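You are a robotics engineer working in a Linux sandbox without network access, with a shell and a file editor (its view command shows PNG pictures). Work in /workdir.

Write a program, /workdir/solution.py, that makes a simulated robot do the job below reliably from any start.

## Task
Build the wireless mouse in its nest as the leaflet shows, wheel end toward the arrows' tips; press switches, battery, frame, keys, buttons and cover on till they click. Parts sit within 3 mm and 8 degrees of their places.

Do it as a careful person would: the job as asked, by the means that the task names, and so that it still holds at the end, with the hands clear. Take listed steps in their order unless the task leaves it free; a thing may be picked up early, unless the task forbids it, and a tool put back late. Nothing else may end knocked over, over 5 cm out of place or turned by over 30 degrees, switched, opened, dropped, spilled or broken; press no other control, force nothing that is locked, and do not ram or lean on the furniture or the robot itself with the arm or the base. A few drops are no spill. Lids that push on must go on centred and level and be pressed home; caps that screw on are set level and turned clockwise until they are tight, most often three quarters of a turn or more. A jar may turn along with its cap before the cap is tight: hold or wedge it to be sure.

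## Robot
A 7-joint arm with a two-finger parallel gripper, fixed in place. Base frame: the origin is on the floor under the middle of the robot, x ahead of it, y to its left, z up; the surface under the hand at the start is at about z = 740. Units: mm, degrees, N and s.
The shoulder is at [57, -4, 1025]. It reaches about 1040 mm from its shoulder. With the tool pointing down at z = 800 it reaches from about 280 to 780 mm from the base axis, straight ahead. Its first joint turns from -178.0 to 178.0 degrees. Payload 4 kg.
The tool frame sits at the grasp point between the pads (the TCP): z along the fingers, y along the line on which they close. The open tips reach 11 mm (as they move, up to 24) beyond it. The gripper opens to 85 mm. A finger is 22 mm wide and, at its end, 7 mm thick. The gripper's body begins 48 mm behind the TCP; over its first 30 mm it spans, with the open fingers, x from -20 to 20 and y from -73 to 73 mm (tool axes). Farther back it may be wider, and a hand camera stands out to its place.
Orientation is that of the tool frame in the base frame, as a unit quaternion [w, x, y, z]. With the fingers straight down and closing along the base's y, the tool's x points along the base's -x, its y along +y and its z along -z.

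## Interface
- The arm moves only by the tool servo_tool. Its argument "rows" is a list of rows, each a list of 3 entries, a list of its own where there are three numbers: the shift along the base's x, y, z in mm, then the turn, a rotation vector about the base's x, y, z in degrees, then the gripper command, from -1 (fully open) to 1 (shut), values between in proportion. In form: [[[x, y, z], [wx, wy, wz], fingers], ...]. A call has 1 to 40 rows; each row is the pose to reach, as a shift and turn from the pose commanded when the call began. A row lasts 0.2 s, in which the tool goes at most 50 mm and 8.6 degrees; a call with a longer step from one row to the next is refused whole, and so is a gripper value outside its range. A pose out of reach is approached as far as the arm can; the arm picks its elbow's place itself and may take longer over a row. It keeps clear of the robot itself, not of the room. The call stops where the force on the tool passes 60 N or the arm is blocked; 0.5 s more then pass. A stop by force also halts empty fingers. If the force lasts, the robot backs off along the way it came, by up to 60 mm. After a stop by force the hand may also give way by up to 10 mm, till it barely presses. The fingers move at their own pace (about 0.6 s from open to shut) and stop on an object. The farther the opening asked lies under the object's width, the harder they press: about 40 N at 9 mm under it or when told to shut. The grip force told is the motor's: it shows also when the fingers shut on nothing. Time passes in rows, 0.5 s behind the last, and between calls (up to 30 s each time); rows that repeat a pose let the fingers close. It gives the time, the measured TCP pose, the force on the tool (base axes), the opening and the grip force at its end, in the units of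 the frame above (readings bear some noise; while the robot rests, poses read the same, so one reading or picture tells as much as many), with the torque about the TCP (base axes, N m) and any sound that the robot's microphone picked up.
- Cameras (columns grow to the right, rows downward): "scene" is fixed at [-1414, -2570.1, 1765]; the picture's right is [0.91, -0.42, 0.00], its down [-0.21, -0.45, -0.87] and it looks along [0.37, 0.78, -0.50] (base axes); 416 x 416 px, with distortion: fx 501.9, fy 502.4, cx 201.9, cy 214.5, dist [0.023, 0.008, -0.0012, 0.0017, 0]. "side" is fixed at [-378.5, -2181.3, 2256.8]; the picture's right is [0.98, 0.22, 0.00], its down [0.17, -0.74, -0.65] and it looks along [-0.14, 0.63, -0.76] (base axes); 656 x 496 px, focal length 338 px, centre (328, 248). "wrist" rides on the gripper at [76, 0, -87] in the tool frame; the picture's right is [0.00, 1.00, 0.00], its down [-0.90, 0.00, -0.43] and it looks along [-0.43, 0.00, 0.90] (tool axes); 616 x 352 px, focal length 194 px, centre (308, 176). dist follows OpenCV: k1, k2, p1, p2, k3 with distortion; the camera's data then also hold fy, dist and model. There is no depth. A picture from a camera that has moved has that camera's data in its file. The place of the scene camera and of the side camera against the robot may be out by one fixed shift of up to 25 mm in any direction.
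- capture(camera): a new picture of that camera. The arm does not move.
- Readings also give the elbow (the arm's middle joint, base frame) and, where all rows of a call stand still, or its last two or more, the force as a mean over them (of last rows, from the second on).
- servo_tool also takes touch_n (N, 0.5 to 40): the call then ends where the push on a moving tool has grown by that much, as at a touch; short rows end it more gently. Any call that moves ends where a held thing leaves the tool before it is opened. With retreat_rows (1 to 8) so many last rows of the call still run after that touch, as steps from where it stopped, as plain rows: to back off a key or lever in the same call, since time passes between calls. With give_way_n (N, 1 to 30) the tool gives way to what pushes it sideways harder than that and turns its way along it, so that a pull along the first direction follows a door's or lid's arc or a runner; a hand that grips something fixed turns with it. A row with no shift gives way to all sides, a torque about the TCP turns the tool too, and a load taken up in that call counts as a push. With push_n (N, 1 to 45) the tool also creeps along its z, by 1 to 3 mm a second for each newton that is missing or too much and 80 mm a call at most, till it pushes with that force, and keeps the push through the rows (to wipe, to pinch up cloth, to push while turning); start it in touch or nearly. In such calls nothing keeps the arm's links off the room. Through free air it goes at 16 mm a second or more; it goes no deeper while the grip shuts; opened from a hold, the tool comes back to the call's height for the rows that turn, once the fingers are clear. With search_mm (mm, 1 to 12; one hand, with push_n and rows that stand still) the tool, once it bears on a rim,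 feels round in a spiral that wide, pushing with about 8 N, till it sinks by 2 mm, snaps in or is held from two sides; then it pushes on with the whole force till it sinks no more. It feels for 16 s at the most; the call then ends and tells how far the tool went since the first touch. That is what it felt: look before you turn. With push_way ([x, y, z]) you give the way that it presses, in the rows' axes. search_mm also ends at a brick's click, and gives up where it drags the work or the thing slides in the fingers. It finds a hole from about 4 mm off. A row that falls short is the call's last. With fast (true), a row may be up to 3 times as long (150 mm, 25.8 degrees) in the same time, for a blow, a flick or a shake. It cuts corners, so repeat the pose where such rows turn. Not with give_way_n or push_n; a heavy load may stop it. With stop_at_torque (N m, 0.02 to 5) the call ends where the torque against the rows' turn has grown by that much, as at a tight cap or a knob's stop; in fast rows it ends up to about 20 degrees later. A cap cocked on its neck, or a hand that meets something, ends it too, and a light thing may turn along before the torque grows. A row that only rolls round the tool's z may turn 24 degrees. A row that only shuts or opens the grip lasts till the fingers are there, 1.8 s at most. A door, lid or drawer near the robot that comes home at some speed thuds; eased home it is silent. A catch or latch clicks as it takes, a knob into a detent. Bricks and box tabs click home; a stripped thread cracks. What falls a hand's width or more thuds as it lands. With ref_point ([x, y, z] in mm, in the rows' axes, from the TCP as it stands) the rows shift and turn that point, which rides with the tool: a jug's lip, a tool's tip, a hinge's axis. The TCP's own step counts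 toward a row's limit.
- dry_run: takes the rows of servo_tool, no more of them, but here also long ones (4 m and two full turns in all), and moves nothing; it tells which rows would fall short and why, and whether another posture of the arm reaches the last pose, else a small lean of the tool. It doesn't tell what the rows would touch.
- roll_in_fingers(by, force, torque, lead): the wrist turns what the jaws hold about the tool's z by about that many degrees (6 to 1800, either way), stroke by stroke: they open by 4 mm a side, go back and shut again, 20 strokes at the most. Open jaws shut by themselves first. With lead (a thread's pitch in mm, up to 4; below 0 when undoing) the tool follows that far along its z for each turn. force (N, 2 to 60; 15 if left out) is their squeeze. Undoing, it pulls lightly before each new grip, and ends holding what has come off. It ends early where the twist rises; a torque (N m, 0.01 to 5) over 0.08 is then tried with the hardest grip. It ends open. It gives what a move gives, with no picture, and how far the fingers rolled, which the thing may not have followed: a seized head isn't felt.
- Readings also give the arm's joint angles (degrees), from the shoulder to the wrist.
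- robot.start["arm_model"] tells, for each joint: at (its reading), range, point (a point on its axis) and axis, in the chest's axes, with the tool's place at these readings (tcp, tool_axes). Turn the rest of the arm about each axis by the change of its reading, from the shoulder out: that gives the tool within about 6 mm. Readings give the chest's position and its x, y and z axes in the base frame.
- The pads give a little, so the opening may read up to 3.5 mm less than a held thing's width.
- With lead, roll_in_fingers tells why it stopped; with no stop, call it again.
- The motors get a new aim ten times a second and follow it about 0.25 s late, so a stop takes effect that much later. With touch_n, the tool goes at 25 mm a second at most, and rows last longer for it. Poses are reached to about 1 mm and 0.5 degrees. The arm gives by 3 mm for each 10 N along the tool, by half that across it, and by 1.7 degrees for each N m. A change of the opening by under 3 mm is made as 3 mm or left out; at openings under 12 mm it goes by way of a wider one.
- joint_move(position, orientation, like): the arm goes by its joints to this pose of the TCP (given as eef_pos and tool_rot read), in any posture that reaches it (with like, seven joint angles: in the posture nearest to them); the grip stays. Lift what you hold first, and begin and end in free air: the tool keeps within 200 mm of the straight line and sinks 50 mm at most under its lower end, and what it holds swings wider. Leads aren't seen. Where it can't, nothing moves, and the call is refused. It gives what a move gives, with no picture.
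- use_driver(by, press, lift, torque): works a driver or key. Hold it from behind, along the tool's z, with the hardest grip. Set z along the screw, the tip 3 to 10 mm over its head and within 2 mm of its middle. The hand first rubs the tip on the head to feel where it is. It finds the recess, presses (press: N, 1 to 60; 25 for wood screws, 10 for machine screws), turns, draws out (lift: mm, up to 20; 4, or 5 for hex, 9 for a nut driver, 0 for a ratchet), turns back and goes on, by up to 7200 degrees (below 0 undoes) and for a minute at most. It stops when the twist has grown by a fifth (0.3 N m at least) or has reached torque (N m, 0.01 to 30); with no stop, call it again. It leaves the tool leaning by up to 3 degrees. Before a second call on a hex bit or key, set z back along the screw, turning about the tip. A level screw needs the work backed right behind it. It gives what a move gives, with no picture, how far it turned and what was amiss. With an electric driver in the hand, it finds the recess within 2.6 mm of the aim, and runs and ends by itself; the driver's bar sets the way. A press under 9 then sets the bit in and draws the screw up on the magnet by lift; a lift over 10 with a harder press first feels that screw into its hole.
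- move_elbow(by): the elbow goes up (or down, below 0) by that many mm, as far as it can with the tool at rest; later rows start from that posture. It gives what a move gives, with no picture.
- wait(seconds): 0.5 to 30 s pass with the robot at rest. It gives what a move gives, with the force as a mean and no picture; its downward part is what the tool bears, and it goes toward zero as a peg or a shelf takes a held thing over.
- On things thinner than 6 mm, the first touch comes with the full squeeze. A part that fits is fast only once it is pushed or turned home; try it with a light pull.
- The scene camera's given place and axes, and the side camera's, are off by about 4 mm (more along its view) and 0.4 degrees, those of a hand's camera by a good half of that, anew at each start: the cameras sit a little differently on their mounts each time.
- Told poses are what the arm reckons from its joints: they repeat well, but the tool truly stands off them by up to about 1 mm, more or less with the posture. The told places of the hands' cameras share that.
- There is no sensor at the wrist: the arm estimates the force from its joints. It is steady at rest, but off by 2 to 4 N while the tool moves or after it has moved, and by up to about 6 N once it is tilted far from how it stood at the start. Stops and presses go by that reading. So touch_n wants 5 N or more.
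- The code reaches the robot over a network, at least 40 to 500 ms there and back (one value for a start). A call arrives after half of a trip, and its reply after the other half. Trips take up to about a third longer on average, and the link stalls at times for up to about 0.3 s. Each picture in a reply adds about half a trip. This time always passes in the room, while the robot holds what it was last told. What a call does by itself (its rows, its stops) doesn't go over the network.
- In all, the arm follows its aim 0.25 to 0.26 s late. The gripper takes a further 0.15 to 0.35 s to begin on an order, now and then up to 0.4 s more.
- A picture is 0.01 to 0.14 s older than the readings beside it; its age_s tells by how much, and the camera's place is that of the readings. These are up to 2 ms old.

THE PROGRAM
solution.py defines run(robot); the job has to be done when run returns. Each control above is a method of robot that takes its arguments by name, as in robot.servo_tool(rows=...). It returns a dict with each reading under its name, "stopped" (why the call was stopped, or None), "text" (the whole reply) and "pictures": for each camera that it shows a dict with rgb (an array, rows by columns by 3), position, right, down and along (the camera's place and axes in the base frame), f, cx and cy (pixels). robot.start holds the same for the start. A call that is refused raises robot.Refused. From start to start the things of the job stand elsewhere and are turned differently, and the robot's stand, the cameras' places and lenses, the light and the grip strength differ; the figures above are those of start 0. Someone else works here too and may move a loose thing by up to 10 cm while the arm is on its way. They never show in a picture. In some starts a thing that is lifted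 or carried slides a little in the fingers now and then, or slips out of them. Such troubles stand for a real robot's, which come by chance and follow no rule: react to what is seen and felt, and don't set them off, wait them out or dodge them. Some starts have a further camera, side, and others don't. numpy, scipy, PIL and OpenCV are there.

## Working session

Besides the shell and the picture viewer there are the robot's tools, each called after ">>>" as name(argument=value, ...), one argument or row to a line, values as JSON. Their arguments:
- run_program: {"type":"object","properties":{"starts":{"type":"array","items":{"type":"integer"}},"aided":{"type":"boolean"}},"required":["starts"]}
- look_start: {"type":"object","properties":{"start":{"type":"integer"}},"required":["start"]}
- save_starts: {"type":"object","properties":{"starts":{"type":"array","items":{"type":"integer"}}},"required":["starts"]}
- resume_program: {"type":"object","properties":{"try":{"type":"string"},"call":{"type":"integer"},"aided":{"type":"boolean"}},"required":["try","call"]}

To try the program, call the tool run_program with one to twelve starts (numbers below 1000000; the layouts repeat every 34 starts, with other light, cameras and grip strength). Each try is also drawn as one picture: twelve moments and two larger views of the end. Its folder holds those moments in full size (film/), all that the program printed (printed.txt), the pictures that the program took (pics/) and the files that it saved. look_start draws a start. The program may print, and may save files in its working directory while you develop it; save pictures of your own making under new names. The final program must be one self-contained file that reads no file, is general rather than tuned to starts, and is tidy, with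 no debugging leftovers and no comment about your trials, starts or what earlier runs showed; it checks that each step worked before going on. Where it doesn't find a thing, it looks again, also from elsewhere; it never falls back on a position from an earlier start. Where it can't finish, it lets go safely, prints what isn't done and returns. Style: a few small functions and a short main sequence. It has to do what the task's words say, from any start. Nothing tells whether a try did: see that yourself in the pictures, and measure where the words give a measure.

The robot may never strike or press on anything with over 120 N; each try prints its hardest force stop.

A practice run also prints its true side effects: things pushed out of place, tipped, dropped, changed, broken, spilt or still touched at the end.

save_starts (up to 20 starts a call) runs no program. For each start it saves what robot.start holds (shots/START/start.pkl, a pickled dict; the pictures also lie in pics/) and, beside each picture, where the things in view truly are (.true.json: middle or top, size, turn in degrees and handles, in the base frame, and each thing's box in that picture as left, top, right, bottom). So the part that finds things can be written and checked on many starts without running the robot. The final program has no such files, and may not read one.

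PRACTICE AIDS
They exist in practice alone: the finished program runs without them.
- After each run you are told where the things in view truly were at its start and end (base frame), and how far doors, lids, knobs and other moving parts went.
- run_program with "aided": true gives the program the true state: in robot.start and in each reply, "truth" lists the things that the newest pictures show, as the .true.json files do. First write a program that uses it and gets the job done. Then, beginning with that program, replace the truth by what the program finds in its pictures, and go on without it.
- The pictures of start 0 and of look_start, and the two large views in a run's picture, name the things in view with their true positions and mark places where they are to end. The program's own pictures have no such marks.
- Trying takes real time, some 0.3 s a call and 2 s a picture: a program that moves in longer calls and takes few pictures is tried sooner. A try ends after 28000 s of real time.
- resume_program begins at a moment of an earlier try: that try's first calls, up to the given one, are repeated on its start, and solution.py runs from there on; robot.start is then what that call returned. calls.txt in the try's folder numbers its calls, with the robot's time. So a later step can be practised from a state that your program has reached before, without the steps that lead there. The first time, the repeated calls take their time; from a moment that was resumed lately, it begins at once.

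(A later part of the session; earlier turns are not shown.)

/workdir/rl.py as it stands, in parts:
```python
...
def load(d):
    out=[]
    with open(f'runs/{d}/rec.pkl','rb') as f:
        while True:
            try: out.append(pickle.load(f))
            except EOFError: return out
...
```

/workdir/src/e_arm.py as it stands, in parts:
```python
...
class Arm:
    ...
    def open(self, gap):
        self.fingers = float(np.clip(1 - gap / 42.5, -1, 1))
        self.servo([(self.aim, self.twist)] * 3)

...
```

```bash
cd /workdir && ls runs | tail -30 && cat src/x_skew.py && cat runs/045_start83/out.txt | head -150 | cut -c1-220
```

```text
040_start45
040_start49
041_start2
041_start9
042_start26
042_start36
042_start41
042_start49
042_start52
042_start57
043_start68
043_start69
043_start71
043_start72
043_start73
043_start74
043_start75
043_start78
043_start79
043_start81
043_start82
043_start83
044_start102
044_start105
044_start120
044_start68
044_start71
044_start86
045_start69
045_start83
def build(bench, first=0):
    prepare(bench); checkpoint(bench, 0); arm = bench.arm
    part = KEY; pose, view = locate(bench, part, None)
    take(bench, easiest(bench, view, part, pose, moving_holds(part, pose, 60)), view); near = put_back(bench)
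    rng = np.random.default_rng(int(bench.nest[0, 3] * 100))
    cases = [(sk, 0, lean, al, gentle) for sk in (12, 22) for lean, al in ((0, 0), (30, -2.7), (30, -0.8), (50, 2.7), (50, 0.3)) for gentle in (0, 1)]
    cases += [(0, r, lean, al, 0) for r in (5, 8) for lean, al in ((0, 0), (30, -2))]
    for sk, roll, lean, al, gentle in cases:
        try:
            bench.failed = []
            pose, view = locate(bench, part, near); middle = apply(pose, part.middle); near = middle
            if upright(pose) or np.hypot(middle[0] - 60, middle[1]) > 680 or cell(bench.headroom, middle) < 110:
                pick_up(bench, SWITCH, SWITCH.hold); break
            gs = []
            for flip in (90, -90):
                tips = hand(*middle[:2], bench.table + 0.8, bearing(pose[:3, 2]) + flip) @ shift(x=al) @ turn(y=lean) @ shift(x=10.7 * (lean > 0))
                gs.append(Grasp(part, pose, (inv(pose) @ tips, 15.1), sk * rng.choice([-1, 1]), roll, 8 if roll else 12))
            g = min(gs, key=lambda g: abs(arm.polar(g.tool(pose))[3]))
            arm.open(g.gap); bench.travel(raised(g.tool(pose), 26)); goal = g.tool(pose); arm.feel(goal, 7, pace=3); dz = (arm.tool - goal)[2, 3]
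            gaps = []
            if gentle: arm.open(14); gaps.append(arm.gap)
            else: arm.open(0)
            gaps.append(arm.gap); arm.go(raised(goal, 10), pace=8); gaps.append(arm.gap); arm.feel(goal, 7, pace=3); arm.open(g.gap); arm.go(raised(goal, 30))
            p2, _ = locate(bench, part, near)
            log('NOTE case', sk, roll, lean, al, gentle, 'dz', dz, 'gaps', np.array(gaps), 'moved', np.linalg.norm((apply(p2, part.middle) - middle)[:2]))
            near = apply(p2, part.middle)
        except Trouble as t:
            log('NOTE TROUBLE', sk, roll, lean, al, gentle, t); withdraw(bench)
    park(bench)
calib [-1.32 -1.87  0.07  0.   -0.   -0.51 -1.19 -1.16 -1.16 -0.08 -0.17  0.21] 0.86 [534.26  30.19 750.27]
  examine key blob 1 0.73 True True [ 466.7  -166.9   743.62] -124.18 -0.0 T[ 0.5 -0.1  0.6] y17 t90 z[740.0, 747.0]
  white [0.47 0.  ]
  grasp skew 0 roll 0 play 12 crowd 0.0 [445.04 -10.72   0.  ] 15.1
  grip t 102.5 15.6 15.1 [ 0.21  0.2  -0.67] hover 0.89 [-0.05 -0.09  0.07]
  spot [524.   -72.   740.27] -25 0.06
  examine key blob 2 0.66 True True [528.11 -66.01 743.62] -123.17 0.0 T[-0.  -0.3  0.6] y-13 t90 z[740.0, 747.0]
  white [0.42 0.  ]
  examine key blob 2 0.64 True True [530.16 -67.59 743.62] -135.01 0.0 T[-0.2  0.1  0.6] y161 t90 z[740.0, 747.0]
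  white [0.29 0.  ]
NOTE case 12 0 0 0 0 dz -0.44 gaps [15.6 15.6] moved 1.03
  examine key blob 2 0.7 True True [519.5  -78.48 743.62] 45.37 -0.0 T[-0.2 -0.1  0.6] y-19 t90 z[740.0, 747.0]
  white [-0.03  0.28]
  examine key blob 2 0.73 True True [519.46 -78.6  743.62] 45.56 -0.0 T[-0.3 -0.2  0.6] y123 t90 z[740.0, 747.0]
  white [-0.04  0.36]
NOTE case 12 0 0 0 1 dz 0.46 gaps [16.8 16.8 16.8] moved 0.12
  examine key blob 2 0.67 True True [530.03 -67.88 743.62] -135.62 -0.0 T[-0.4 -0.2  0.6] y-59 t90 z[740.0, 747.0]
  white [0.39 0.  ]
  examine key blob 2 0.69 True True [520.13 -77.93 743.62] 31.74 -0.0 T[-0.4  0.   0.6] y-86 t90 z[740.0, 747.0]
  white [-0.05  0.44]
NOTE case 12 0 30 -2.7 0 dz -0.33 gaps [15.6 15.6] moved 2.08
  examine key blob 2 0.71 True True [520.16 -78.34 743.62] 31.83 -0.0 T[-0.4 -0.4  0.6] y-86 t90 z[740.0, 747.0]
  white [-0.05  0.39]
  examine key blob 2 0.75 True True [519.94 -74.6  743.62] 19.32 0.0 T[ 0.1 -0.1  0.6] y139 t90 z[740.0, 747.0]
  white [-0.04  0.44]
NOTE case 12 0 30 -2.7 1 dz -0.23 gaps [16. 16. 16.] moved 2.31
  examine key blob 2 0.77 True True [534.28 -69.87 743.62] -161.91 0.0 T[ 0.1 -0.2  0.6] y-42 t90 z[740.0, 747.0]
  white [ 0.33 -0.05]
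  examine key blob 2 0.73 True True [518.09 -74.53 743.62] 26.58 -0.0 T[-0.2 -0.2  0.6] y-170 t90 z[740.0, 747.0]
  white [-0.05  0.37]
NOTE case 12 0 30 -0.8 0 dz 0.37 gaps [16. 16.] moved 2.5
  examine key blob 2 0.73 True True [531.55 -67.8  743.62] -153.57 -0.0 T[-0.2 -0.2  0.6] y9 t90 z[740.0, 747.0]
  white [ 0.39 -0.02]
  examine key blob 2 0.8 True True [533.16 -66.52 743.62] -165.63 -0.0 T[-0.2 -0.4  0.6] y-91 t90 z[740.0, 747.0]
  white [ 0.38 -0.05]
NOTE case 12 0 30 -0.8 1 dz -0.03 gaps [16.4 16.4 16.4] moved 2.96
  examine key blob 2 0.84 True True [518.61 -70.2  743.62] 13.96 -0.0 T[-0.1 -0.4  0.6] y89 t90 z[740.0, 747.0]
  white [-0.07  0.44]
  examine key blob 2 0.71 True True [529.69 -63.46 743.62] -153.69 -0.0 T[-0.1  0.2  0.6] y-73 t90 z[740.0, 747.0]
    servo [] [-28.38 -41.15   6.58]  [0.0, 0.5, 1.5] 84.6 [('out of reach, approached as far as the arm can', 'row 11 (row 11: joint 7 at its end (1 is at the shoulder); short by 4.0 mm and 5.0 degrees)')]
    servo [] [-31.32 -45.49  11.33]  [-0.4, 0.3, 1.3] 84.6 [('out of reach, approached as far as the arm can', 'row 1 (row 1: joint 7 at its end (1 is at the shoulder); short by 5.0 mm and 7.0 degrees)')]
    servo [] [-31.22 -45.49  11.33]  [-0.4, 0.3, 1.3] 84.6 [('out of reach, approached as far as the arm can', 'row 1 (row 1: joint 7 at its end (1 is at the shoulder); short by 5.0 mm and 7.0 degrees)')]
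NOTE TROUBLE 12 0 50 2.7 0 the arm fell short
  examine key blob 2 0.7 True True [529.72 -63.65 743.62] -154.03 -0.0 T[-0.1  0.   0.6] y-73 t90 z[740.0, 747.0]
    servo [] [-28.89 -41.81   6.77]  [-1.0, 1.4, 0.2] 84.6 [('out of reach, approached as far as the arm can', 'row 11 (row 11: joint 7 at its end (1 is at the shoulder); short by 4.0 mm and 5.0 degrees)')]
    servo [] [-32.54 -46.05  11.63]  [-1.4, 0.8, 0.1] 84.6 [('out of reach, approached as far as the arm can', 'row 1 (row 1: joint 6, 7 at its end (1 is at the shoulder); short by 5.0 mm and 7.0 degrees)')]
    servo [] [-32.54 -45.95  11.53]  [-1.5, 0.8, 0.2] 84.6 [('out of reach, approached as far as the arm can', 'row 1 (row 1: joint 6, 7 at its end (1 is at the shoulder); short by 5.0 mm and 7.0 degrees)')]
NOTE TROUBLE 12 0 50 2.7 1 the arm fell short
  examine key blob 2 0.72 True True [516.12 -70.41 743.62] 25.92 -0.0 T[-0.1 -0.1  0.6] y107 t90 z[740.0, 747.0]
    servo [] [-28.86 -41.66   6.57]  [0.1, 0.7, 0.4] 84.6 [('out of reach, approached as far as the arm can', 'row 11 (row 11: joint 7 at its end (1 is at the shoulder); short by 4.0 mm and 5.0 degrees)')]
    servo [] [-32.11 -44.89  12.43]  [-0.8, -0.4, 0.8] 84.6 [('out of reach, approached as far as the arm can', 'row 1 (row 1: joint 6, 7 at its end (1 is at the shoulder); short by 5.0 mm and 7.0 degrees)')]
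    servo [] [-32.11 -44.89  12.43]  [-0.8, -0.3, 0.9] 84.6 [('out of reach, approached as far as the arm can', 'row 1 (row 1: joint 6, 7 at its end (1 is at the shoulder); short by 5.0 mm and 7.0 degrees)')]
NOTE TROUBLE 12 0 50 0.3 0 the arm fell short
  examine key blob 2 0.7 True True [516.12 -70.17 743.62] 25.92 -0.0 T[-0.1  0.1  0.6] y107 t90 z[740.0, 747.0]
    servo [] [-29.37 -41.69   6.47]  [-1.7, 0.3, -0.7] 84.6 [('out of reach, approached as far as the arm can', 'row 11 (row 11: joint 7 at its end (1 is at the shoulder); short by 4.0 mm and 6.0 degrees)')]
    servo [] [-32.11 -45.93  10.93]  [-1.4, -0.3, -0.5] 84.6 [('out of reach, approached as far as the arm can', 'row 1 (row 1: joint 7 at its end (1 is at the shoulder); short by 5.0 mm and 7.0 degrees)')]
    servo [] [-32.81 -45.33  11.83]  [-0.1, -0.6, -0.4] 85.0 [('out of reach, approached as far as the arm can', 'row 1 (row 1: joint 6, 7 at its end (1 is at the shoulder); short by 5.0 mm and 7.0 degrees)')]
NOTE TROUBLE 12 0 50 0.3 1 the arm fell short
  examine key blob 2 0.69 True True [516.25 -70.24 743.62] 25.91 -0.0 T[0.  0.1 0.6] y107 t90 z[740.0, 747.0]
    servo [] [-28.78 -41.32   6.17]  [-1.2, -0.3, 2.4] 84.6 [('out of reach, approached as far as the arm can', 'row 11 (row 11: joint 7 at its end (1 is at the shoulder); short by 4.0 mm and 6.0 degrees)')]
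    servo [] [-32.74 -45.26  11.23]  [0.0, 0.6, 1.7] 84.6 [('out of reach, approached as far as the arm can', 'row 1 (row 1: joint 7 at its end (1 is at the shoulder); short by 6.0 mm and 7.0 degrees)')]
    servo [] [-32.64 -45.16  11.33]  [0.0, 0.5, 1.7] 84.6 [('out of reach, approached as far as the arm can', 'row 1 (row 1: joint 7 at its end (1 is at the shoulder); short by 5.0 mm and 7.0 degrees)')]
NOTE TROUBLE 22 0 0 0 0 the arm fell short
  examine key blob 2 0.7 True True [529.84 -63.45 743.62] -154.24 0.0 T[0.  0.3 0.6] y-73 t90 z[740.0, 747.0]
    servo [] [-28.89 -42.32   6.67]  [-1.3, 0.3, 0.6] 84.6 [('out of reach, approached as far as the arm can', 'row 11 (row 11: joint 7 at its end (1 is at the shoulder); short by 4.0 mm and 6.0 degrees)')]
    servo [] [-31.94 -46.77  11.13]  [-0.6, -0.5, 0.8] 84.6 [('out of reach, approached as far as the arm can', 'row 1 (row 1: joint 7 at its end (1 is at the shoulder); short by 5.0 mm and 7.0 degrees)')]
    servo [] [-32.24 -45.37  12.23]  [-0.7, 0.3, 0.3] 84.6 [('out of reach, approached as far as the arm can', 'row 1 (row 1: joint 6, 7 at its end (1 is at the shoulder); short by 5.0 mm and 7.0 degrees)')]
NOTE TROUBLE 22 0 0 0 1 the arm fell short
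  examine key blob 2 0.69 True True [516.22 -70.18 743.62] 25.99 -0.0 T[0.  0.1 0.6] y107 t90 z[740.0, 747.0]
    servo [] [-29.35 -41.79   6.47]  [-0.6, 0.7, 2.6] 84.6 [('out of reach, approached as far as the arm can', 'row 11 (row 11: joint 7 at its end (1 is at the shoulder); short by 4.0 mm and 5.0 degrees)')]
    servo [] [-32.31 -45.83  11.73]  [-0.5, 0.4, 0.1] 84.6 [('out of reach, approached as far as the arm can', 'row 1 (row 1: joint 6, 7 at its end (1 is at the shoulder); short by 5.0 mm and 7.0 degrees)')]
    servo [] [-32.11 -45.93  11.83]  [-0.5, 0.4, 0.1] 84.6 [('out of reach, approached as far as the arm can', 'row 1 (row 1: joint 6, 7 at its end (1 is at the shoulder); short by 5.0 mm and 7.0 degrees)')]
NOTE TROUBLE 22 0 30 -2.7 0 the arm fell short
  examine key blob 2 0.72 True True [529.84 -63.7  743.62] -153.48 -0.0 T[ 0.1 -0.1  0.6] y-72 t90 z[740.0, 747.0]
    servo [] [-28.72 -41.4    6.17]  [-1.6, 1.5, 0.4] 84.6 [('out of reach, approached as far as the arm can', 'row 11 (row 11: joint 7 at its end (1 is at the shoulder); short by 4.0 mm and 5.0 degrees)')]
    servo [] [-33.08 -45.43  11.23]  [-1.7, 2.3, -0.6] 84.6 [('out of reach, approached as far as the arm can', 'row 1 (row 1: joint 7 at its end (1 is at the shoulder); short by 6.0 mm and 7.0 degrees)')]
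    servo [] [-32.98 -45.73  11.13]  [-1.7, 2.2, -0.7] 84.6 [('out of reach, approached as far as the arm can', 'row 1 (row 1: joint 7 at its end (1 is at the shoulder); short by 5.0 mm and 7.0 degrees)')]
NOTE TROUBLE 22 0 30 -2.7 1 the arm fell short
  examine key blob 2 0.72 True True [529.94 -63.61 743.62] -153.77 -0.0 T[0.2 0.1 0.6] y-73 t90 z[740.0, 747.0]
    servo [] [-28.9  -41.22   6.67]  [0.0, 0.2, 1.2] 84.6 [('out of reach, approached as far as the arm can', 'row 11 (row 11: joint 7 at its end (1 is at the shoulder); short by 4.0 mm and 6.0 degrees)')]
    servo [] [-31.96 -45.96  11.33]  [-1.4, 1.2, 0.7] 84.6 [('out of reach, approached as far as the arm can', 'row 1 (row 1: joint 7 at its end (1 is at the shoulder); short by 5.0 mm and 7.0 degrees)')]
    servo [] [-32.56 -45.16  11.93]  [-1.4, 0.3, 0.8] 84.6 [('out of reach, approached as far as the arm can', 'row 1 (row 1: joint 6, 7 at its end (1 is at the shoulder); short by 5.0 mm and 7.0 degrees)')]
NOTE TROUBLE 22 0 30 -0.8 0 the arm fell short
  examine key blob 2 0.7 True True [516.23 -70.33 743.62] 25.79 0.0 T[ 0.  -0.   0.6] y107 t90 z[740.0, 747.0]
    servo [] [-28.67 -41.53   6.27]  [-0.8, 0.6, 0.4] 84.6 [('out of reach, approached as far as the arm can', 'row 11 (row 11: joint 7 at its end (1 is at the shoulder); short by 4.0 mm and 6.0 degrees)')]
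    servo [] [-32.43 -45.66  11.13]  [-0.5, 0.9, 0.2] 84.6 [('out of reach, approached as far as the arm can', 'row 1 (row 1: joint 6, 7 at its end (1 is at the shoulder); short by 5.0 mm and 7.0 degrees)')]
    servo [] [-32.73 -45.96  11.13]  [-0.9, 1.1, 0.7] 84.6 [('out of reach, approached as far as the arm can', 'row 1 (row 1: joint 6, 7 at its end (1 is at the shoulder); short by 6.0 mm and 7.0 degrees)')]
NOTE TROUBLE 22 0 30 -0.8 1 the arm fell short
  examine key blob 2 0.73 True True [529.87 -63.54 743.62] -154.01 -0.0 T[0.1 0.2 0.6] y-73 t90 z[740.0, 747.0]
    servo [] [-29.03 -41.51   6.48]  [-0.8, -0.9, 0.6] 84.6 [('out of reach, approached as far as the arm can', 'row 11 (row 11: joint 7 at its end (1 is at the shoulder); short by 4.0 mm and 6.0 degrees)')]
    servo [] [-32.19 -46.05  11.03]  [-0.4, -0.2, 0.0] 84.6 [('out of reach, approached as far as the arm can', 'row 1 (row 1: joint 7 at its end (1 is at the shoulder); short by 5.0 mm and 7.0 degrees)')]
    servo [] [-32.19 -44.85  12.33]  [-1.9, 1.0, -0.7] 84.6 [('out of reach, approached as far as the arm can', 'row 1 (row 1: joint 6, 7 at its end (1 is at the shoulder); short by 5.0 mm and 7.0 degrees)')]
NOTE TROUBLE 22 0 50 2.7 0 the arm fell short
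  examine key blob 2 0.72 True True [529.87 -63.61 743.62] -153.72 -0.0 T[0.1 0.  0.6] y-73 t90 z[740.0, 747.0]
    servo [] [-28.74 -41.4    6.38]  [0.0, 0.5, 1.7] 84.6 [('out of reach, approached as far as the arm can', 'row 11 (row 11: joint 7 at its end (1 is at the shoulder); short by 4.0 mm and 5.0 degrees)')]
    servo [] [-32.3  -45.75  11.33]  [-0.3, 0.9, 1.2] 84.6 [('out of reach, approached as far as the arm can', 'row 1 (row 1: joint 6, 7 at its end (1 is at the shoulder); short by 5.0 mm and 7.0 degrees)')]
    servo [] [-32.3  -45.65  11.23]  [-0.1, 1.0, 1.4] 84.6 [('out of reach, approached as far as the arm can', 'row 1 (row 1: joint 6, 7 at its end (1 is at the shoulder); short by 5.0 mm and 7.0 degrees)')]
NOTE TROUBLE 22 0 50 2.7 1 the arm fell short
  examine key blob 2 0.72 True True [529.67 -63.78 743.62] -154.04 -0.0 T[-0.1 -0.1  0.6] y-73 t90 z[740.0, 747.0]
    servo [] [-28.73 -41.59   6.67]  [-1.6, 1.4, 1.5] 84.6 [('out of reach, approached as far as the arm can', 'row 11 (row 11: joint 7 at its end (1 is at the shoulder); short by 4.0 mm and 6.0 degrees)')]
    servo [] [-31.78 -45.62  10.93]  [-2.1, 1.2, 1.1] 84.6 [('out of reach, approached as far as the arm can', 'row 1 (row 1: joint 7 at its end (1 is at the shoulder); short by 5.0 mm and 7.0 degrees)')]
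    servo [] [-31.78 -45.62  11.03]  [-2.1, 1.2, 1.2] 84.6 [('out of reach, approached as far as the arm can', 'row 1 (row 1: joint 7 at its end (1 is at the shoulder); short by 5.0 mm and 7.0 degrees)')]
NOTE TROUBLE 22 0 50 0.3 0 the arm fell short
  examine key blob 2 0.69 True True [529.81 -63.43 743.62] -153.63 0.0 T[0.  0.2 0.6] y-73 t90 z[740.0, 747.0]
    servo [] [-29.19 -41.57   6.67]  [0.4, 1.7, 0.8] 84.6 [('out of reach, approached as far as the arm can', 'row 11 (row 11: joint 7 at its end (1 is at the shoulder); short by 4.0 mm and 5.0 degrees)')]
    servo [] [-32.24 -45.72  11.83]  [-0.5, 1.3, 0.6] 84.6 [('out of reach, approached as far as the arm can', 'row 1 (row 1: joint 6, 7 at its end (1 is at the shoulder); short by 6.0 mm and 7.0 degrees)')]
    servo [] [-32.14 -45.62  11.93]  [-0.4, 1.2, 0.6] 84.6 [('out of reach, approached as far as the arm can', 'row 1 (row 1: joint 6, 7 at its end (1 is at the shoulder); short by 5.0 mm and 7.0 degrees)')]
NOTE TROUBLE 22 0 50 0.3 1 the arm fell short
  examine key blob 2 0.7 True True [516.28 -70.15 743.62] 25.78 -0.0 T[0.1 0.1 0.6] y107 t90 z[740.0, 747.0]
    servo [] [-29.33 -41.59   6.57]  [0.2, -0.9, 1.0] 84.6 [('out of reach, approached as far as the arm can', 'row 11 (row 11: joint 7 at its end (1 is at the shoulder); short by 4.0 mm and 6.0 degrees)')]
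    servo [] [-32.28 -45.43  11.33]  [0.1, -0.4, 0.0] 84.6 [('out of reach, approached as far as the arm can', 'row 1 (row 1: joint 7 at its end (1 is at the shoulder); short by 5.0 mm and 7.0 degrees)')]
    servo [] [-32.98 -44.53  11.33]  [-1.2, -1.3, 0.3] 84.6 [('out of reach, approached as far as the arm can', 'row 1 (row 1: joint 6, 7 at its end (1 is at the shoulder); short by 5.0 mm and 7.0 degrees)')]
NOTE TROUBLE 0 5 0 0 0 the arm fell short
  examine key blob 2 0.66 True True [516.   -70.16 743.62] 25.81 0.0 T[-0.2  0.1  0.6] y107 t90 z[740.0, 747.0]
    servo [] [-28.45 -41.68   6.97]  [-1.4, 0.9, 0.8] 84.6 [('out of reach, approached as far as the arm can', 'row 11 (row 11: joint 7 at its end (1 is at the shoulder); short by 4.0 mm and 6.0 degrees)')]
    servo [] [-32.19 -45.32  11.63]  [0.2, 0.7, 0.0] 84.6 [('out of reach, approached as far as the arm can', 'row 1 (row 1: joint 6, 7 at its end (1 is at the shoulder); short by 5.0 mm and 7.0 degrees)')]
    servo [] [-32.19 -45.32  11.53]  [0.2, 0.6, 0.0] 84.6 [('out of reach, approached as far as the arm can', 'row 1 (row 1: joint 6, 7 at its end (1 is at the shoulder); short by 5.0 mm and 7.0 degrees)')]
NOTE TROUBLE 0 5 30 -2 0 the arm fell short
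  examine key blob 2 0.67 True True [516.09 -70.16 743.62] 25.92 0.0 T[-0.1  0.1  0.6] y107 t90 z[740.0, 747.0]
    servo [] [-28.55 -41.6    7.08]  [0.3, 1.9, 2.0] 84.6 [('out of reach, approached as far as the arm can', 'row 11 (row 11: joint 7 at its end (1 is at the shoulder); short by 4.0 mm and 6.0 degrees)')]
    servo [] [-31.59 -46.24  11.53]  [-0.2, 2.2, 0.8] 84.6 [('out of reach, approached as far as the arm can', 'row 1 (row 1: joint 6, 7 at its end (1 is at the shoulder); short by 5.0 mm and 7.0 degrees)')]
    servo [] [-31.49 -46.14  11.83]  [-0.3, 2.2, 0.8] 84.6 [('out of reach, approached as far as the arm can', 'row 1 (row 1: joint 6, 7 at its end (1 is at the shoulder); short by 5.0 mm and 7.0 degrees)')]
NOTE TROUBLE 0 8 0 0 0 the arm fell short
  examine key blob 2 0.72 True True [529.66 -63.56 743.62] -153.78 -0.0 T[-0.1  0.1  0.6] y-73 t90 z[740.0, 747.0]
    servo [] [-29.04 -41.26   6.37]  [-0.8, 0.4, 0.1] 84.6 [('out of reach, approached as far as the arm can', 'row 11 (row 11: joint 7 at its end (1 is at the shoulder); short by 4.0 mm and 6.0 degrees)')]
    servo [] [-31.89 -45.71  11.13]  [0.2, 1.3, 0.4] 84.6 [('out of reach, approached as far as the arm can', 'row 1 (row 1: joint 7 at its end (1 is at the shoulder); short by 5.0 mm and 7.0 degrees)')]
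    servo [] [-31.79 -45.61  11.13]  [-0.3, 0.8, -0.5] 84.6 [('out of reach, approached as far as the arm can', 'row 1 (row 1: joint 6, 7 at its end (1 is at the shoulder); short by 5.0 mm and 7.0 degrees)')]
NOTE TROUBLE 0 8 30 -2 0 the arm fell short
```

```bash
cd /workdir && ls runs/045_start83 | head -20; cat src/dev.py; python - <<'E'
import pickle
s=pickle.load(open('shots/0/start.pkl','rb'))
print(s['arm_model'])
E
```

```text
calls.txt
ck_50.pkl
film
film.png
out.txt
pics
printed.txt
rec.pkl
solution.py


# ---- development wrapper
import pickle as _pk, builtins as _b, traceback as _tb
_out = None
def log(*x):
    global _out
    if _out is None: _out = open('out.txt', 'w')
    _out.write(' '.join(str(np.round(v, 2)) if isinstance(v, (float, np.ndarray, np.floating)) else str(v) for v in x) + '\n'); _out.flush()
np.set_printoptions(suppress=True, precision=2, linewidth=200)
RESUME = None
LAST = 99
DROP = {}
def sabotage(bench, step):
    k = STEPS.index(step); arm = bench.arm
    if DROP.get(k):
        DROP[k] -= 1
        rng = np.random.default_rng(int(arm.reading['clock'] * 10))
        goal = bench.nest @ shift(rng.uniform(-28, 28), rng.uniform(-50, 50), 42 + rng.uniform(0, 10)) @ turn(z=rng.uniform(-60, 60)) @ inv(arm.held)
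        if rng.uniform() < 0.5: goal = raised(bench.nest @ step.place @ inv(arm.held), max(step.entry, 10) + 14 - rng.uniform(0, 10))
        bench.travel(goal); let_go(arm, arm.gap + 15); arm.servo([(arm.aim, arm.twist)] * 3)
        raise Slip('DROPPED')
class Rec:
    def __init__(s, r):
        s._r = r; s.start = r.start; s.Refused = r.Refused; s.n = 0; s.f = open('rec.pkl', 'wb'); s.truth = r.start.get('truth')
        _pk.dump(('start', {}, s.start), s.f)
    def __getattr__(s, name):
        def call(**kw):
            out = getattr(s._r, name)(**kw); s.n += 1
            if out.get('truth') is not None: s.truth = out['truth']
            _pk.dump((name, kw, out), s.f); s.f.flush()
            return out
        return call
def checkpoint(bench, k):
    a = {n: v for n, v in vars(bench.arm).items() if n != 'robot'}
    b = {n: v for n, v in vars(bench).items() if n != 'arm'}
    b['fitted'] = None; b['left'] = [(p.name, l) for p, l in bench.left]
    b['reference'] = [{n: (v.astype(np.float16) if n in ('rgb', 'colour') else v) for n, v in vars(r).items() if n in ('rgb', 'colour', 'focal', 'centre', 'size', 'tool', 'camera')} for r in bench.reference]
    _pk.dump((k, a, b), open('ck_%d.pkl' % REC.n, 'wb'))
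def resumed():
    k, a, b = _pk.load(open('/workdir/runs/%s/ck_%d.pkl' % RESUME, 'rb'))
    REC.n = RESUME[1]
    for _ in range(REC.n): _pk.dump(('skip', {}, {}), REC.f)
    arm = Arm.__new__(Arm); vars(arm).update(a); arm.robot = REC; arm.clicks = sum(s.press is not None for s in STEPS[:k])
    bench = Bench(arm); vars(bench).update(b)
    bench.fitted = STEPS[:k]
    if isinstance(b['reference'], list):
        bench.reference = [View.__new__(View) for _ in range(2)]
        for r, o in zip(bench.reference, b['reference']): vars(r).update(o); r.rgb = r.rgb.astype(np.float32); r.colour = r.colour.astype(np.float32)
    else: bench.remember(bench.overview())
    bench.left = [l for l in bench.left if isinstance(l, tuple)]; bench.left = [(PARTS[[p.name for p in PARTS].index(n)], l) for n, l in bench.left]
    log('####'); build(bench, k)
_run = run
def run(robot):
    global REC
    REC = Rec(robot)
    try: resumed() if RESUME else _run(REC)
    except (Exception, SystemExit): log(_tb.format_exc()); print(_tb.format_exc()[-150:])
_NM={'bottom':'mouse bottom','lens':'sensor lens','board':'mouse board','switch':'micro switch','wheel':'scroll wheel','weight':'brass weight','battery':'battery pack','frame':'mouse frame','key':'speed key','left button':'left mouse button','right button':'right mouse button','cover':'palm cover'}
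def truth(part, pose):
    c = apply(pose, (part.shape.corners.min(0) + part.shape.corners.max(0)) / 2)
    T = [t for t in (REC.truth or []) if t['name'] == _NM[part.name]]
    if not T: return 'T-'
    t = min(T, key=lambda t: np.linalg.norm(c - t['centre']))
    return 'T%s y%.0f t%s z%s' % (np.round(c - t['centre'], 1), wrap(bearing(pose[:, 1]) - 90 - t['yaw']), t['tilt'], t['foot_top_z'])
def extra(r):
    known = ('stopped', 'text', 'clock', 'eef_pos', 'tool_rot', 'wrist_force', 'moment', 'finger_gap', 'grasp_force', 'joint angles', 'elbow', "joints allow a turn about the tool's z of", 'chest position', 'chest axes', 'truth', 'pictures')
    return [(k, v) for k, v in r.items() if k not in known and not k.startswith(('stopped in', 'mean force', 'stops so'))] + [l for l in r['text'].split('\n') if l.split(':')[0] not in r]
{'at': [-38.0, 25.76, -81.76, 91.34, 25.54, 85.16, 134.82], 'range': [[-175.0, 175.0], [-126.0, 126.0], [-175.0, 175.0], [2.0, 145.0], [-175.0, 175.0], [-117.0, 117.0], [-175.0, 175.0]], 'point': [[60.0, 0.0, -128.4], [56.7, -4.2, 0.0], [124.8, -65.5, 189.5], [192.9, -117.6, 381.7], [335.5, 33.9, 367.1], [409.8, 108.8, 358.2], [409.8, 109.1, 190.8]], 'axis': [[0.0, 0.0, 1.0], [0.6157, 0.788, 0.0], [-0.3424, 0.2675, -0.9007], [-0.6141, 0.6617, 0.43], [-0.7028, -0.7065, 0.0834], [-0.7089, 0.7053, 0.0005], [-0.0004, -0.0011, 1.0]], 'slides': [False, False, False, False, False, False, False], 'tcp': [409.8, 109.3, 48.7], 'tool_axes': [[-1.0, 0.0005, -0.0004], [0.0005, 1.0, 0.0011], [0.0004, 0.0011, -1.0]]}
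```

```bash
cd /workdir && cat src/a_geo.py src/c_view.py | head -260
```

```text
"""Builds the wireless mouse in its nest, guided by the hand camera."""
import contextlib
import functools
import itertools

import cv2
import numpy as np
from scipy.ndimage import binary_fill_holes
from scipy.spatial import ConvexHull
from scipy.spatial.transform import Rotation


class Trouble(Exception):
    """A step did not work."""


class Missing(Exception):
    """A part can't be had."""


class Slip(Trouble):
    """The held part has fallen."""


# ---------------------------------------------------------------- poses (4 x 4, mm and degrees)

def shift(x=0.0, y=0.0, z=0.0):
    T = np.eye(4)
    T[:3, 3] = x, y, z
    return T


def turn(x=0.0, y=0.0, z=0.0):
    """The turn with this rotation vector."""
    T = np.eye(4)
    T[:3, :3] = cv2.Rodrigues(np.radians([x, y, z]))[0]
    return T


def at(x, y, z, yaw=0.0):
    return shift(x, y, z) @ turn(z=yaw)


def raised(pose, by):
    return shift(z=by) @ pose


def hand(x, y, z, heading, lean=0.0):
    """A tool pose with the camera's side toward heading and the fingers leaning that way."""
    return at(x, y, z, heading) @ turn(y=-lean) @ turn(x=180)


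inv = np.linalg.inv


def apply(T, points):
    return np.asarray(points, float) @ T[:3, :3].T + T[:3, 3]


def rotvec(T):
    return Rotation.from_matrix(T[:3, :3]).as_rotvec(degrees=True)


def wrap(angle):
    return (angle + 180) % 360 - 180


def bearing(v):
    return np.degrees(np.arctan2(v[1], v[0]))


def apart(A, B):
    """Level distance between two poses."""
    return np.linalg.norm(A[:2, 3] - B[:2, 3])


# ---------------------------------------------------------------- pictures

MOUNT = shift(75.7, 0, -87) @ turn(y=-25.5) @ turn(z=90)    # the hand camera's nominal place on the tool
MAT = np.array([0.45, 1.0, 0.78])                           # the table's green; colours are scaled to it


def covered(size, clouds, margin):
    """A mask of the picture's border and of the convex hulls of these clouds of pixels, widened by a margin."""
    mask = np.zeros(size, np.uint8)
    for pixels in clouds:
        cv2.fillConvexPoly(mask, cv2.convexHull(np.rint(pixels).astype(np.int32)), 1)
    return cv2.dilate(mask, np.ones((2 * margin + 1,) * 2), borderValue=1) > 0


class View:
    """A picture of the hand camera, with the poses of the tool and the camera."""

    def __init__(self, picture, tool, mount, gap, held=None):
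        self.rgb = picture["rgb"].astype(np.float32)
        self.light = (self.rgb / 255) ** 2.2
        self.focal, self.centre = picture["f"], np.array([picture["cx"], picture["cy"]]) - 0.5
        self.size = np.array(self.rgb.shape[1::-1])
        self.tool, self.camera, self.fingers = tool, tool @ mount, finger_shape(gap)
        soft = cv2.GaussianBlur(self.rgb, (0, 0), 0.6) + 4
        red, green, blue = soft[..., 0] / soft[..., 1], soft[..., 1], soft[..., 2] / soft[..., 1]
        mat = (red < 0.7) & (blue > 0.6) & (blue < 1) & (green > 45)
        self.colour = soft * MAT / (np.median(soft[mat], 0) if mat.any() else 110 * MAT)
        self.tint = self.colour[..., ::2] / self.colour[..., 1:2]
        self.thing = np.linalg.norm(self.tint - MAT[::2], axis=2) > 0.17
        solids = [hull.points for hull in self.fingers.hulls] + ([] if held is None else [held])
        self.open = ~covered(green.shape, [self.project(apply(tool, points)) for points in solids], 3)

    def project(self, points, camera=None):
        local = apply(inv(self.camera if camera is None else camera), points)
        return local[..., :2] / np.maximum(local[..., 2:], 1) * self.focal + self.centre

    def ground(self, pixels, z):
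        """Where the rays through these pixels meet the level z."""
        rays = np.c_[(pixels - self.centre) / self.focal, np.ones(len(pixels))] @ self.camera[:3, :3].T
        eye = self.camera[:3, 3]
        return eye + rays * (z - eye[2]) / np.minimum(rays[:, 2:], -0.05)

    def pixels(self, points):
        return np.moveaxis(np.clip(np.rint(self.project(points)), 0, self.size - 1).astype(int), -1, 0)

    def read(self, layer, points):
        """A layer's values where these points show."""
        u, v = self.pixels(points)
        return layer[v, u]

    def signs(self, u, v, z):
        """The length and width of a patch of pixels at the level z, and its hue, vividness and brightness."""
        width, length = np.sqrt(12 * np.abs(np.linalg.eigvalsh(np.cov(self.ground(np.c_[u, v], z)[:, :2].T))))
        vivid = np.linalg.norm(self.tint[v, u] - MAT[::2], axis=1)
        red, green, blue = self.colour[v, u][vivid >= np.median(vivid)].mean(0)
        tint = np.array([red, blue]) / green - MAT[::2]
        return np.array([length, width, bearing(tint), np.linalg.norm(tint), green])

    def blobs(self, z):
        """The middles and signs of the loose things that show whole on the mat."""
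        _, labels, stats, _ = cv2.connectedComponentsWithStats((self.loose | ~self.open).astype(np.uint8))
        for label in 1 + np.flatnonzero((stats[1:, 4] >= 6) & (stats[1:, 4] < 20000)):
            v, u = np.nonzero(labels == label)
            middle = self.ground(np.c_[u, v], z).mean(0)
            if self.open[v, u].all() and self.slant(middle) < 1.25:
                yield middle, self.signs(u, v, z)

    def slant(self, points):
        """The tangent of the angle between straight down and the line of sight to these points."""
        rays = points - self.camera[:3, 3]
        return np.linalg.norm(rays[..., :2], axis=-1) / -rays[..., 2]

    def edginess(self):
        """How much of an edge there is at each pixel, for eight directions of the edge."""
        down, right = np.gradient(cv2.GaussianBlur(self.rgb, (0, 0), 0.8), axis=(0, 1))
        angles = np.arange(8) * np.pi / 8
        rise = np.array([np.linalg.norm(down * np.cos(a) - right * np.sin(a), axis=2) for a in angles], np.float32)
        rise = np.maximum(rise - 1.3 * np.roll(rise, 4, 0) - 1, 0) * self.open
        return rise / (rise + 5)

    def agreement(self, shape, pose, shifts):
        """How well the shape's edges lie on the picture's, in this pose moved by each of the shifts."""
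        points, ways = shape.edges(apply(inv(pose), self.camera[:3, 3]))
        points, ahead = (apply(pose, p[::len(p) // 70 + 1]) for p in (points, points + ways))
        direction = np.rint(bearing((self.project(ahead) - self.project(points)).T) / 22.5).astype(int) % 8
        u, v = self.pixels(points + shifts[:, None])
        return self.edginess[direction, v, u].mean(1)

    def match(self, shape, pose, others, reach):
        """Pairs a shape's edges with the picture's: (points, pixels found, normals, strengths)."""
        eye = self.camera[:3, 3]
        points, ways = shape.edges(apply(inv(pose), eye))
        for other, place in [*others, (self.fingers, self.tool)]:
            if other is not shape or place is not pose:
                shown = ~other.hides(apply(inv(place) @ pose, points), apply(inv(place), eye))
                points, ways = points[shown], ways[shown]
        pixels = self.project(apply(pose, points))
        along = self.project(apply(pose, points + ways)) - pixels
        scale = np.linalg.norm(along, axis=1)
        keep = (pixels > 4).all(1) & (pixels < self.size - 5).all(1) & (scale > 0.25 * np.median(np.r_[scale, 0]))
        points, pixels, along = points[keep], pixels[keep], along[keep] / scale[keep, None]
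        if not keep.any():
            return points, pixels, along, np.zeros(0)
        normals = along[:, ::-1] * [-1, 1]
        steps = np.arange(-reach - 1, reach + 1.01, 0.25)
        lines = pixels[:, None] + steps[:, None] * normals[:, None]
        profile = sum(cv2.remap(self.light, (lines + s * along[:, None]).astype(np.float32), None, cv2.INTER_CUBIC)
                      for s in (-0.6, 0, 0.6)) / 3
        rise = np.linalg.norm(profile[:, 4:] - profile[:, :-4], axis=2)
        before, here, after, steps = rise[:, :-2], rise[:, 1:-1], rise[:, 2:], steps[3:-3]
        merit = (here >= before) * (here > after) * here ** 0.35 * np.exp(-0.5 * (steps / (0.6 * reach)) ** 2)
        best = np.arange(len(merit)), merit.argmax(1)
        a, b, c = before[best], here[best], after[best]
        offset = steps[best[1]] + np.clip(0.125 * (a - c) / np.minimum(a - 2 * b + c, -1e-9), -0.2, 0.2)
        grey = 255 * np.maximum(profile.mean((1, 2)), 0.003) ** (1 / 2.2)
        contrast = b * 116 * (grey / 255) ** -1.2
        strength = np.clip((contrast - 3) / (6 + 0.1 * grey), 0, 1) * (merit[best] > 0)
        return points, pixels + offset[:, None] * normals, normals, strength


def align(scene, spread, reaches):
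    """Finds the values that lay the models' edges on the pictures', and tells which share of them fits.

    scene(values) lists (view, camera, shape, pose, other bodies); spread is how far each value may be off zero.
    """
    values, spread = np.zeros(len(spread)), np.array(spread, float)
    for reach in reaches:
        pairs = []
        for view, camera, shape, pose, others in scene(values):
            view.camera = camera
            pairs.append(view.match(shape, pose, others, reach))

        def misfit(trial):
            return np.concatenate([((view.project(apply(pose, points), camera) - found) * normals).sum(1)
                                   for (view, camera, _, pose, _), (points, found, normals, _) in zip(scene(trial), pairs)])

        first, strength = misfit(values), np.concatenate([pair[3] for pair in pairs])
        slopes = np.stack([(misfit(values + nudge) - first) / 0.01 for nudge in 0.01 * np.eye(len(values))], 1)
        step = np.zeros(len(values))
        for _ in range(6):
            weighted = slopes.T * strength / (1 + ((first + slopes @ step) / (0.3 * reach)) ** 2)
            step = -np.linalg.solve(weighted @ slopes + np.diag(spread ** -2), weighted @ first + values / spread ** 2)
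        values = values + step
    return values, np.sum(strength * np.exp(-((first + slopes @ step) / 0.6) ** 2)) / max(len(strength), 10)


def nudged(pose, values, axes=np.eye(4)):
    """The pose, shifted along and turned about these axes through its own origin."""
    frame = axes.copy()
    frame[:3, 3] = pose[:3, 3]
    return frame @ shift(*values[:3]) @ turn(*values[3:6]) @ inv(frame) @ pose


def fit(shape, pose, views, spread, others=(), axes=np.eye(4), reaches=(3, 2, 1.5, 1.25)):
    """The pose near the given one at which the shape fits the pictures, and how well (0 to 1)."""
    values, score = align(lambda v: [(view, view.camera, shape, nudged(pose, v, axes), others) for view in views],
                          spread, reaches)
    return nudged(pose, values, axes), score
```

```bash
cd /workdir && python - <<'E'
import pickle, numpy as np
f=open('runs/045_start83/rec.pkl','rb'); R=[]
try:
    while 1: R.append(pickle.load(f))
except EOFError: pass
first=[i for i,(n,k,o) in enumerate(R) if 'out of reach' in o.get('text','')][0]
for i in list(range(40,first-20,12))+list(range(first-20,first+14)):
    n,k,o=R[i]
    if 'joint angles' in o and n!='capture': print(i,n,o['eef_pos'],o['joint angles'],o['elbow'], 'short' if 'out of reach' in o['text'] else '')
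print(R[first][2]['text'])
E
grep -l "fell short" runs/0[3-4]*/out.txt
```

```text
22 servo_tool [613.9, -170.8, 950.4] [-15.9, 27.4, 2.1, 93.5, -1.9, 37.1, 1.7] [244.9, -58.2, 1398.2] 
24 servo_tool [639.1, 39.3, 950.7] [1.6, 27.6, -3.1, 93.2, 2.5, 37.3, -2.0] [255.0, -0.1, 1398.0] 
26 servo_tool [586.5, 243.8, 950.0] [19.0, 27.9, -8.3, 93.1, 6.8, 37.4, -5.7] [246.9, 58.9, 1397.1] 
28 servo_tool [463.7, 416.1, 950.1] [36.9, 28.3, -13.2, 93.1, 11.4, 37.6, -9.6] [222.1, 113.9, 1396.1] 
30 servo_tool [535.2, 81.9, 805.1] [23.1, 41.0, 20.9, 98.1, -19.2, 44.4, -82.4] [317.9, 103.9, 1341.0] 
31 servo_tool [535.2, 82.0, 805.1] [23.1, 41.0, 20.9, 98.1, -19.2, 44.4, -82.4] [317.9, 103.9, 1341.0] 
33 servo_tool [510.5, 31.9, 830.2] [0.7, 34.8, -4.7, 102.8, 4.0, 42.5, -7.2] [300.0, -1.8, 1371.0] 
35 servo_tool [465.4, 31.3, 798.3] [1.2, 34.4, -4.2, 113.0, 4.5, 32.6, -8.2] [298.1, 0.0, 1371.8] 
37 servo_tool [535.9, -18.3, 805.4] [-20.5, 43.5, -29.1, 98.1, 28.4, 45.8, 68.4] [326.9, -106.0, 1332.2] 
39 servo_tool [560.5, 28.1, 830.0] [-25.4, 50.7, -50.7, 91.4, 44.1, 59.4, 132.0] [348.0, -146.0, 1295.1] 
41 move_elbow [560.5, 28.3, 830.1] [0.0, 39.6, -4.9, 92.6, 4.1, 47.8, 163.9] [328.0, -5.0, 1349.0] short
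42 servo_tool [590.1, 23.1, 798.3] [-3.6, 45.9, -10.1, 87.2, 9.7, 47.6, 160.3] [359.9, -24.9, 1318.1] 
44 servo_tool [590.1, 23.2, 798.4] [-3.6, 45.9, -10.1, 87.2, 9.7, 47.5, 160.4] [359.9, -24.9, 1318.1] 
45 servo_tool [530.6, 54.3, 803.7] [23.8, 41.2, 27.1, 100.5, -25.7, 44.4, 45.5] [317.9, 107.1, 1339.1] 
46 servo_tool [479.1, 74.1, 806.5] [46.9, 46.9, 58.4, 110.7, -51.3, 53.1, -51.9] [279.1, 221.2, 1307.9] 
48 move_elbow [479.5, 74.1, 806.6] [25.7, 36.0, 23.1, 109.9, -22.1, 38.2, -78.8] [287.1, 103.0, 1363.9] short
49 servo_tool [554.4, 73.9, 806.3] [22.9, 42.8, 23.5, 94.8, -22.0, 46.8, -79.6] [326.9, 106.0, 1331.9] 
51 servo_tool [411.9, -153.3, 813.3] [-21.4, 30.4, 3.4, 116.9, -3.5, 32.7, 3.7] [257.1, -83.1, 1387.0] 
53 servo_tool [462.4, -173.3, 795.2] [-3.3, 39.7, 29.8, 107.8, -29.2, 40.3, -74.0] [330.0, -21.9, 1346.8] 
clock: 66.7
eef_pos: [560.5, 28.3, 830.1]
tool_rot: [0.002, 0.084, 0.997, 0.001]
wrist_force: [-0.5, 0.9, 1.5]
moment: [-0.11, 0.01, 0.05]
finger_gap: 85.0
grasp_force: 0.1
joint angles: [0.0, 39.6, -4.9, 92.6, 4.1, 47.8, 163.9]
elbow: [328.0, -5.0, 1349.0]
out of reach, approached as far as the arm can: row 1
chest position: [0.0, 0.1, 1024.8]
chest axes: [[1.0, 0.0, 0.0], [0.0, 1.0, 0.0], [0.0, 0.0, 1.0]]
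runs/045_start83/out.txt
```

```bash
cd /workdir && python - <<'E'
import pickle, numpy as np
f=open('runs/045_start83/rec.pkl','rb'); R=[]
try:
    while 1: R.append(pickle.load(f))
except EOFError: pass
first=[i for i,(n,k,o) in enumerate(R) if 'joint 7 at its end' in o.get('text','')][0]
for i in list(range(first-40,first+24)):
    n,k,o=R[i]
    if 'joint angles' in o and n!='capture': print(i,n,o['eef_pos'],o['joint angles'],o['elbow'], 'short' if 'out of reach' in o['text'] else '')
print(R[first][2]['text'])
E
```

```text
194 servo_tool [525.0, -71.0, 795.0] [-5.0, 40.0, 6.1, 100.6, -6.4, 39.9, -139.1] [329.9, -28.8, 1347.1] 
196 servo_tool [525.0, -71.0, 795.1] [-5.0, 40.0, 6.1, 100.6, -6.4, 39.9, -139.0] [328.8, -29.0, 1347.1] 
197 servo_tool [525.6, -67.4, 793.9] [18.8, 42.3, 11.7, 109.3, 42.3, 33.9, -122.1] [330.9, 85.9, 1335.2] 
198 servo_tool [525.4, -67.0, 767.5] [20.0, 45.8, 13.5, 109.7, 43.4, 30.3, -124.9] [345.9, 98.2, 1317.0] 
199 servo_tool [525.4, -66.9, 767.6] [20.0, 45.8, 13.5, 109.7, 43.4, 30.3, -124.9] [345.9, 98.2, 1317.0] 
200 servo_tool [525.2, -66.9, 777.2] [19.6, 44.6, 12.9, 109.4, 42.5, 31.9, -123.8] [341.1, 93.9, 1323.9] 
201 servo_tool [525.9, -67.2, 767.9] [20.0, 45.9, 13.5, 109.3, 42.7, 30.7, -124.6] [347.1, 97.7, 1317.0] 
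202 servo_tool [525.9, -67.2, 767.9] [20.0, 45.9, 13.5, 109.3, 42.7, 30.7, -124.6] [347.1, 97.7, 1317.0] 
203 servo_tool [525.3, -67.1, 797.5] [19.2, 41.9, 12.2, 109.0, 41.1, 34.5, -121.2] [328.0, 88.0, 1337.0] 
204 servo_tool [525.3, -67.1, 797.3] [19.2, 42.0, 12.2, 109.0, 41.1, 34.6, -121.2] [328.0, 88.0, 1337.0] 
205 servo_tool [472.6, -62.8, 813.5] [-34.1, 39.5, -37.3, 109.6, 34.5, 42.4, -31.8] [275.0, -154.0, 1352.0] 
207 servo_tool [458.4, -150.0, 813.1] [-46.3, 40.9, -38.6, 107.7, 36.1, 44.3, -21.0] [243.9, -201.9, 1344.9] 
209 servo_tool [520.4, -77.5, 800.7] [-8.9, 38.9, 1.3, 101.4, -1.3, 39.4, -139.5] [320.1, -45.9, 1352.0] 
210 servo_tool [526.0, -67.9, 794.9] [-4.8, 40.1, 5.8, 100.5, -6.2, 39.9, -151.4] [329.9, -28.0, 1346.1] 
212 servo_tool [478.4, -61.2, 811.8] [-31.6, 39.2, -33.9, 108.6, 31.7, 41.7, -44.0] [280.9, -143.2, 1353.1] 
213 servo_tool [472.9, -60.6, 813.7] [-33.6, 39.6, -37.4, 109.5, 35.0, 42.8, -32.4] [276.8, -152.1, 1351.1] 
215 servo_tool [459.9, -147.9, 813.4] [-46.2, 40.9, -38.8, 107.6, 36.0, 44.3, -20.9] [244.0, -201.0, 1345.0] 
217 servo_tool [518.1, -80.7, 800.5] [-10.4, 38.9, -0.2, 101.5, 0.1, 39.4, -134.4] [319.0, -53.0, 1352.0] 
218 servo_tool [526.4, -68.0, 795.1] [-3.9, 40.0, 6.7, 100.5, -6.4, 39.8, -152.0] [330.0, -23.9, 1346.9] 
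220 servo_tool [526.5, -68.0, 795.3] [-3.9, 40.0, 6.7, 100.5, -6.4, 39.8, -152.0] [330.0, -23.9, 1346.9] 
221 servo_tool [519.5, -61.2, 791.4] [41.3, 52.0, 26.1, 118.8, 71.3, 31.3, -157.0] [313.9, 216.1, 1282.0] 
222 servo_tool [520.2, -61.1, 764.5] [42.0, 56.5, 27.0, 118.1, 73.6, 28.9, -161.8] [326.1, 230.9, 1255.0] 
223 servo_tool [520.1, -61.1, 764.5] [42.0, 56.5, 27.0, 118.1, 73.6, 28.9, -161.8] [326.1, 230.9, 1255.0] 
224 servo_tool [520.1, -61.1, 775.5] [41.7, 54.7, 26.7, 118.4, 72.5, 29.8, -159.7] [321.0, 225.0, 1265.9] 
225 servo_tool [520.4, -60.8, 764.9] [42.0, 56.5, 27.0, 118.0, 73.3, 28.9, -161.6] [326.1, 230.8, 1255.1] 
226 servo_tool [520.3, -60.8, 764.9] [42.5, 56.8, 27.4, 118.2, 73.8, 28.8, -162.7] [325.0, 235.1, 1253.0] 
227 servo_tool [519.5, -60.5, 795.3] [41.7, 51.5, 26.5, 118.9, 70.8, 31.4, -156.2] [311.1, 216.0, 1284.2] 
228 servo_tool [519.5, -60.5, 795.2] [41.7, 51.6, 26.5, 118.9, 70.8, 31.4, -156.2] [311.1, 216.0, 1284.2] 
229 servo_tool [473.2, -60.7, 813.6] [21.7, 39.6, 45.0, 111.4, 140.7, -45.6, -142.5] [315.1, 94.1, 1346.0] 
231 servo_tool [460.3, -147.8, 812.9] [9.7, 40.6, 45.3, 109.7, 140.4, -46.7, -130.8] [334.0, 39.1, 1341.1] 
233 move_elbow [460.5, -147.7, 813.2] [-6.2, 35.0, 20.4, 109.2, 161.3, -39.0, -150.4] [300.9, -31.9, 1367.9] short
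234 servo_tool [491.8, -112.5, 806.6] [27.5, 90.2, 110.3, 106.7, 95.7, -109.4, -175.4] [440.1, 182.0, 1017.0] short
235 servo_tool [491.6, -112.3, 806.6] [27.6, 90.2, 110.3, 106.8, 95.7, -109.3, -175.4] [438.8, 182.9, 1017.1] short
236 servo_tool [491.7, -112.3, 806.6] [27.6, 90.2, 110.3, 106.8, 95.7, -109.3, -175.4] [439.1, 182.0, 1017.0] short
237 servo_tool [491.7, -112.3, 806.6] [27.6, 90.2, 110.3, 106.8, 95.7, -109.3, -175.4] [439.1, 182.0, 1017.0] 
238 servo_tool [491.2, -112.4, 831.9] [27.6, 86.7, 111.2, 105.7, 99.2, -109.2, -175.3] [439.1, 183.2, 1042.8] 
239 move_elbow [491.2, -112.5, 831.8] [27.6, 86.7, 111.2, 105.7, 99.2, -109.2, -175.3] [439.1, 183.2, 1042.8] short
240 servo_tool [472.8, -60.6, 813.4] [37.7, 79.5, 101.1, 112.1, 103.9, -96.1, -112.4] [396.1, 243.2, 1095.0] 
242 move_elbow [473.1, -60.6, 813.5] [8.3, 34.6, 23.9, 111.1, 158.3, -38.6, -159.6] [299.1, 29.0, 1369.9] short
243 servo_tool [460.6, -148.0, 813.1] [2.1, 37.0, 32.9, 109.5, 150.6, -41.8, -140.6] [315.9, 2.8, 1359.1] 
245 servo_tool [491.3, -113.3, 806.8] [26.8, 91.5, 111.8, 106.4, 95.0, -111.4, -175.2] [442.0, 177.1, 1008.1] short
246 servo_tool [490.4, -113.0, 806.9] [25.2, 95.7, 116.9, 106.6, 92.3, -117.4, -175.5] [445.0, 165.0, 978.1] short
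247 servo_tool [490.4, -112.9, 806.8] [25.2, 95.6, 116.8, 106.6, 92.3, -117.4, -175.5] [445.0, 165.0, 978.1] short
248 servo_tool [490.4, -112.9, 806.8] [25.2, 95.6, 116.8, 106.6, 92.3, -117.4, -175.5] [445.0, 165.0, 978.1] 
249 servo_tool [490.1, -113.1, 831.9] [26.8, 88.2, 113.0, 105.5, 98.3, -111.7, -175.4] [442.1, 177.1, 1032.0] 
250 move_elbow [490.1, -113.1, 831.8] [26.8, 88.3, 113.0, 105.5, 98.3, -111.7, -175.4] [442.1, 177.1, 1032.0] short
251 servo_tool [473.5, -60.8, 813.3] [37.9, 77.9, 99.5, 111.9, 104.7, -94.0, -112.8] [393.0, 244.0, 1107.1] 
253 move_elbow [473.7, -60.8, 813.4] [7.5, 34.5, 22.7, 110.9, 159.6, -38.4, -160.6] [299.1, 25.7, 1369.9] short
254 servo_tool [460.0, -147.9, 813.5] [1.0, 36.6, 31.2, 109.5, 152.2, -41.3, -141.9] [314.0, -2.0, 1360.1] 
256 servo_tool [491.3, -113.3, 806.6] [26.9, 91.5, 111.8, 106.7, 94.9, -111.3, -175.0] [440.9, 178.0, 1007.9] short
257 servo_tool [490.8, -112.0, 807.7] [25.4, 95.6, 117.0, 106.8, 92.3, -117.3, -175.4] [443.9, 166.0, 978.1] short
clock: 440.4
eef_pos: [491.8, -112.5, 806.6]
tool_rot: [0.0, 0.791, -0.612, 0.001]
wrist_force: [0.0, 0.5, 1.5]
moment: [-0.04, 0.17, -0.04]
finger_gap: 84.6
grasp_force: 0.0
joint angles: [27.5, 90.2, 110.3, 106.7, 95.7, -109.4, -175.4]
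elbow: [440.1, 182.0, 1017.0]
out of reach, approached as far as the arm can: row 11 (row 11: joint 7 at its end (1 is at the shoulder); short by 4.0 mm and 5.0 degrees)
joints allow a turn about the tool's z of: [0.0, -350.0]
chest position: [0.0, 0.1, 1024.8]
chest axes: [[1.0, 0.0, 0.0], [0.0, 1.0, 0.0], [0.0, 0.0, 1.0]]
```

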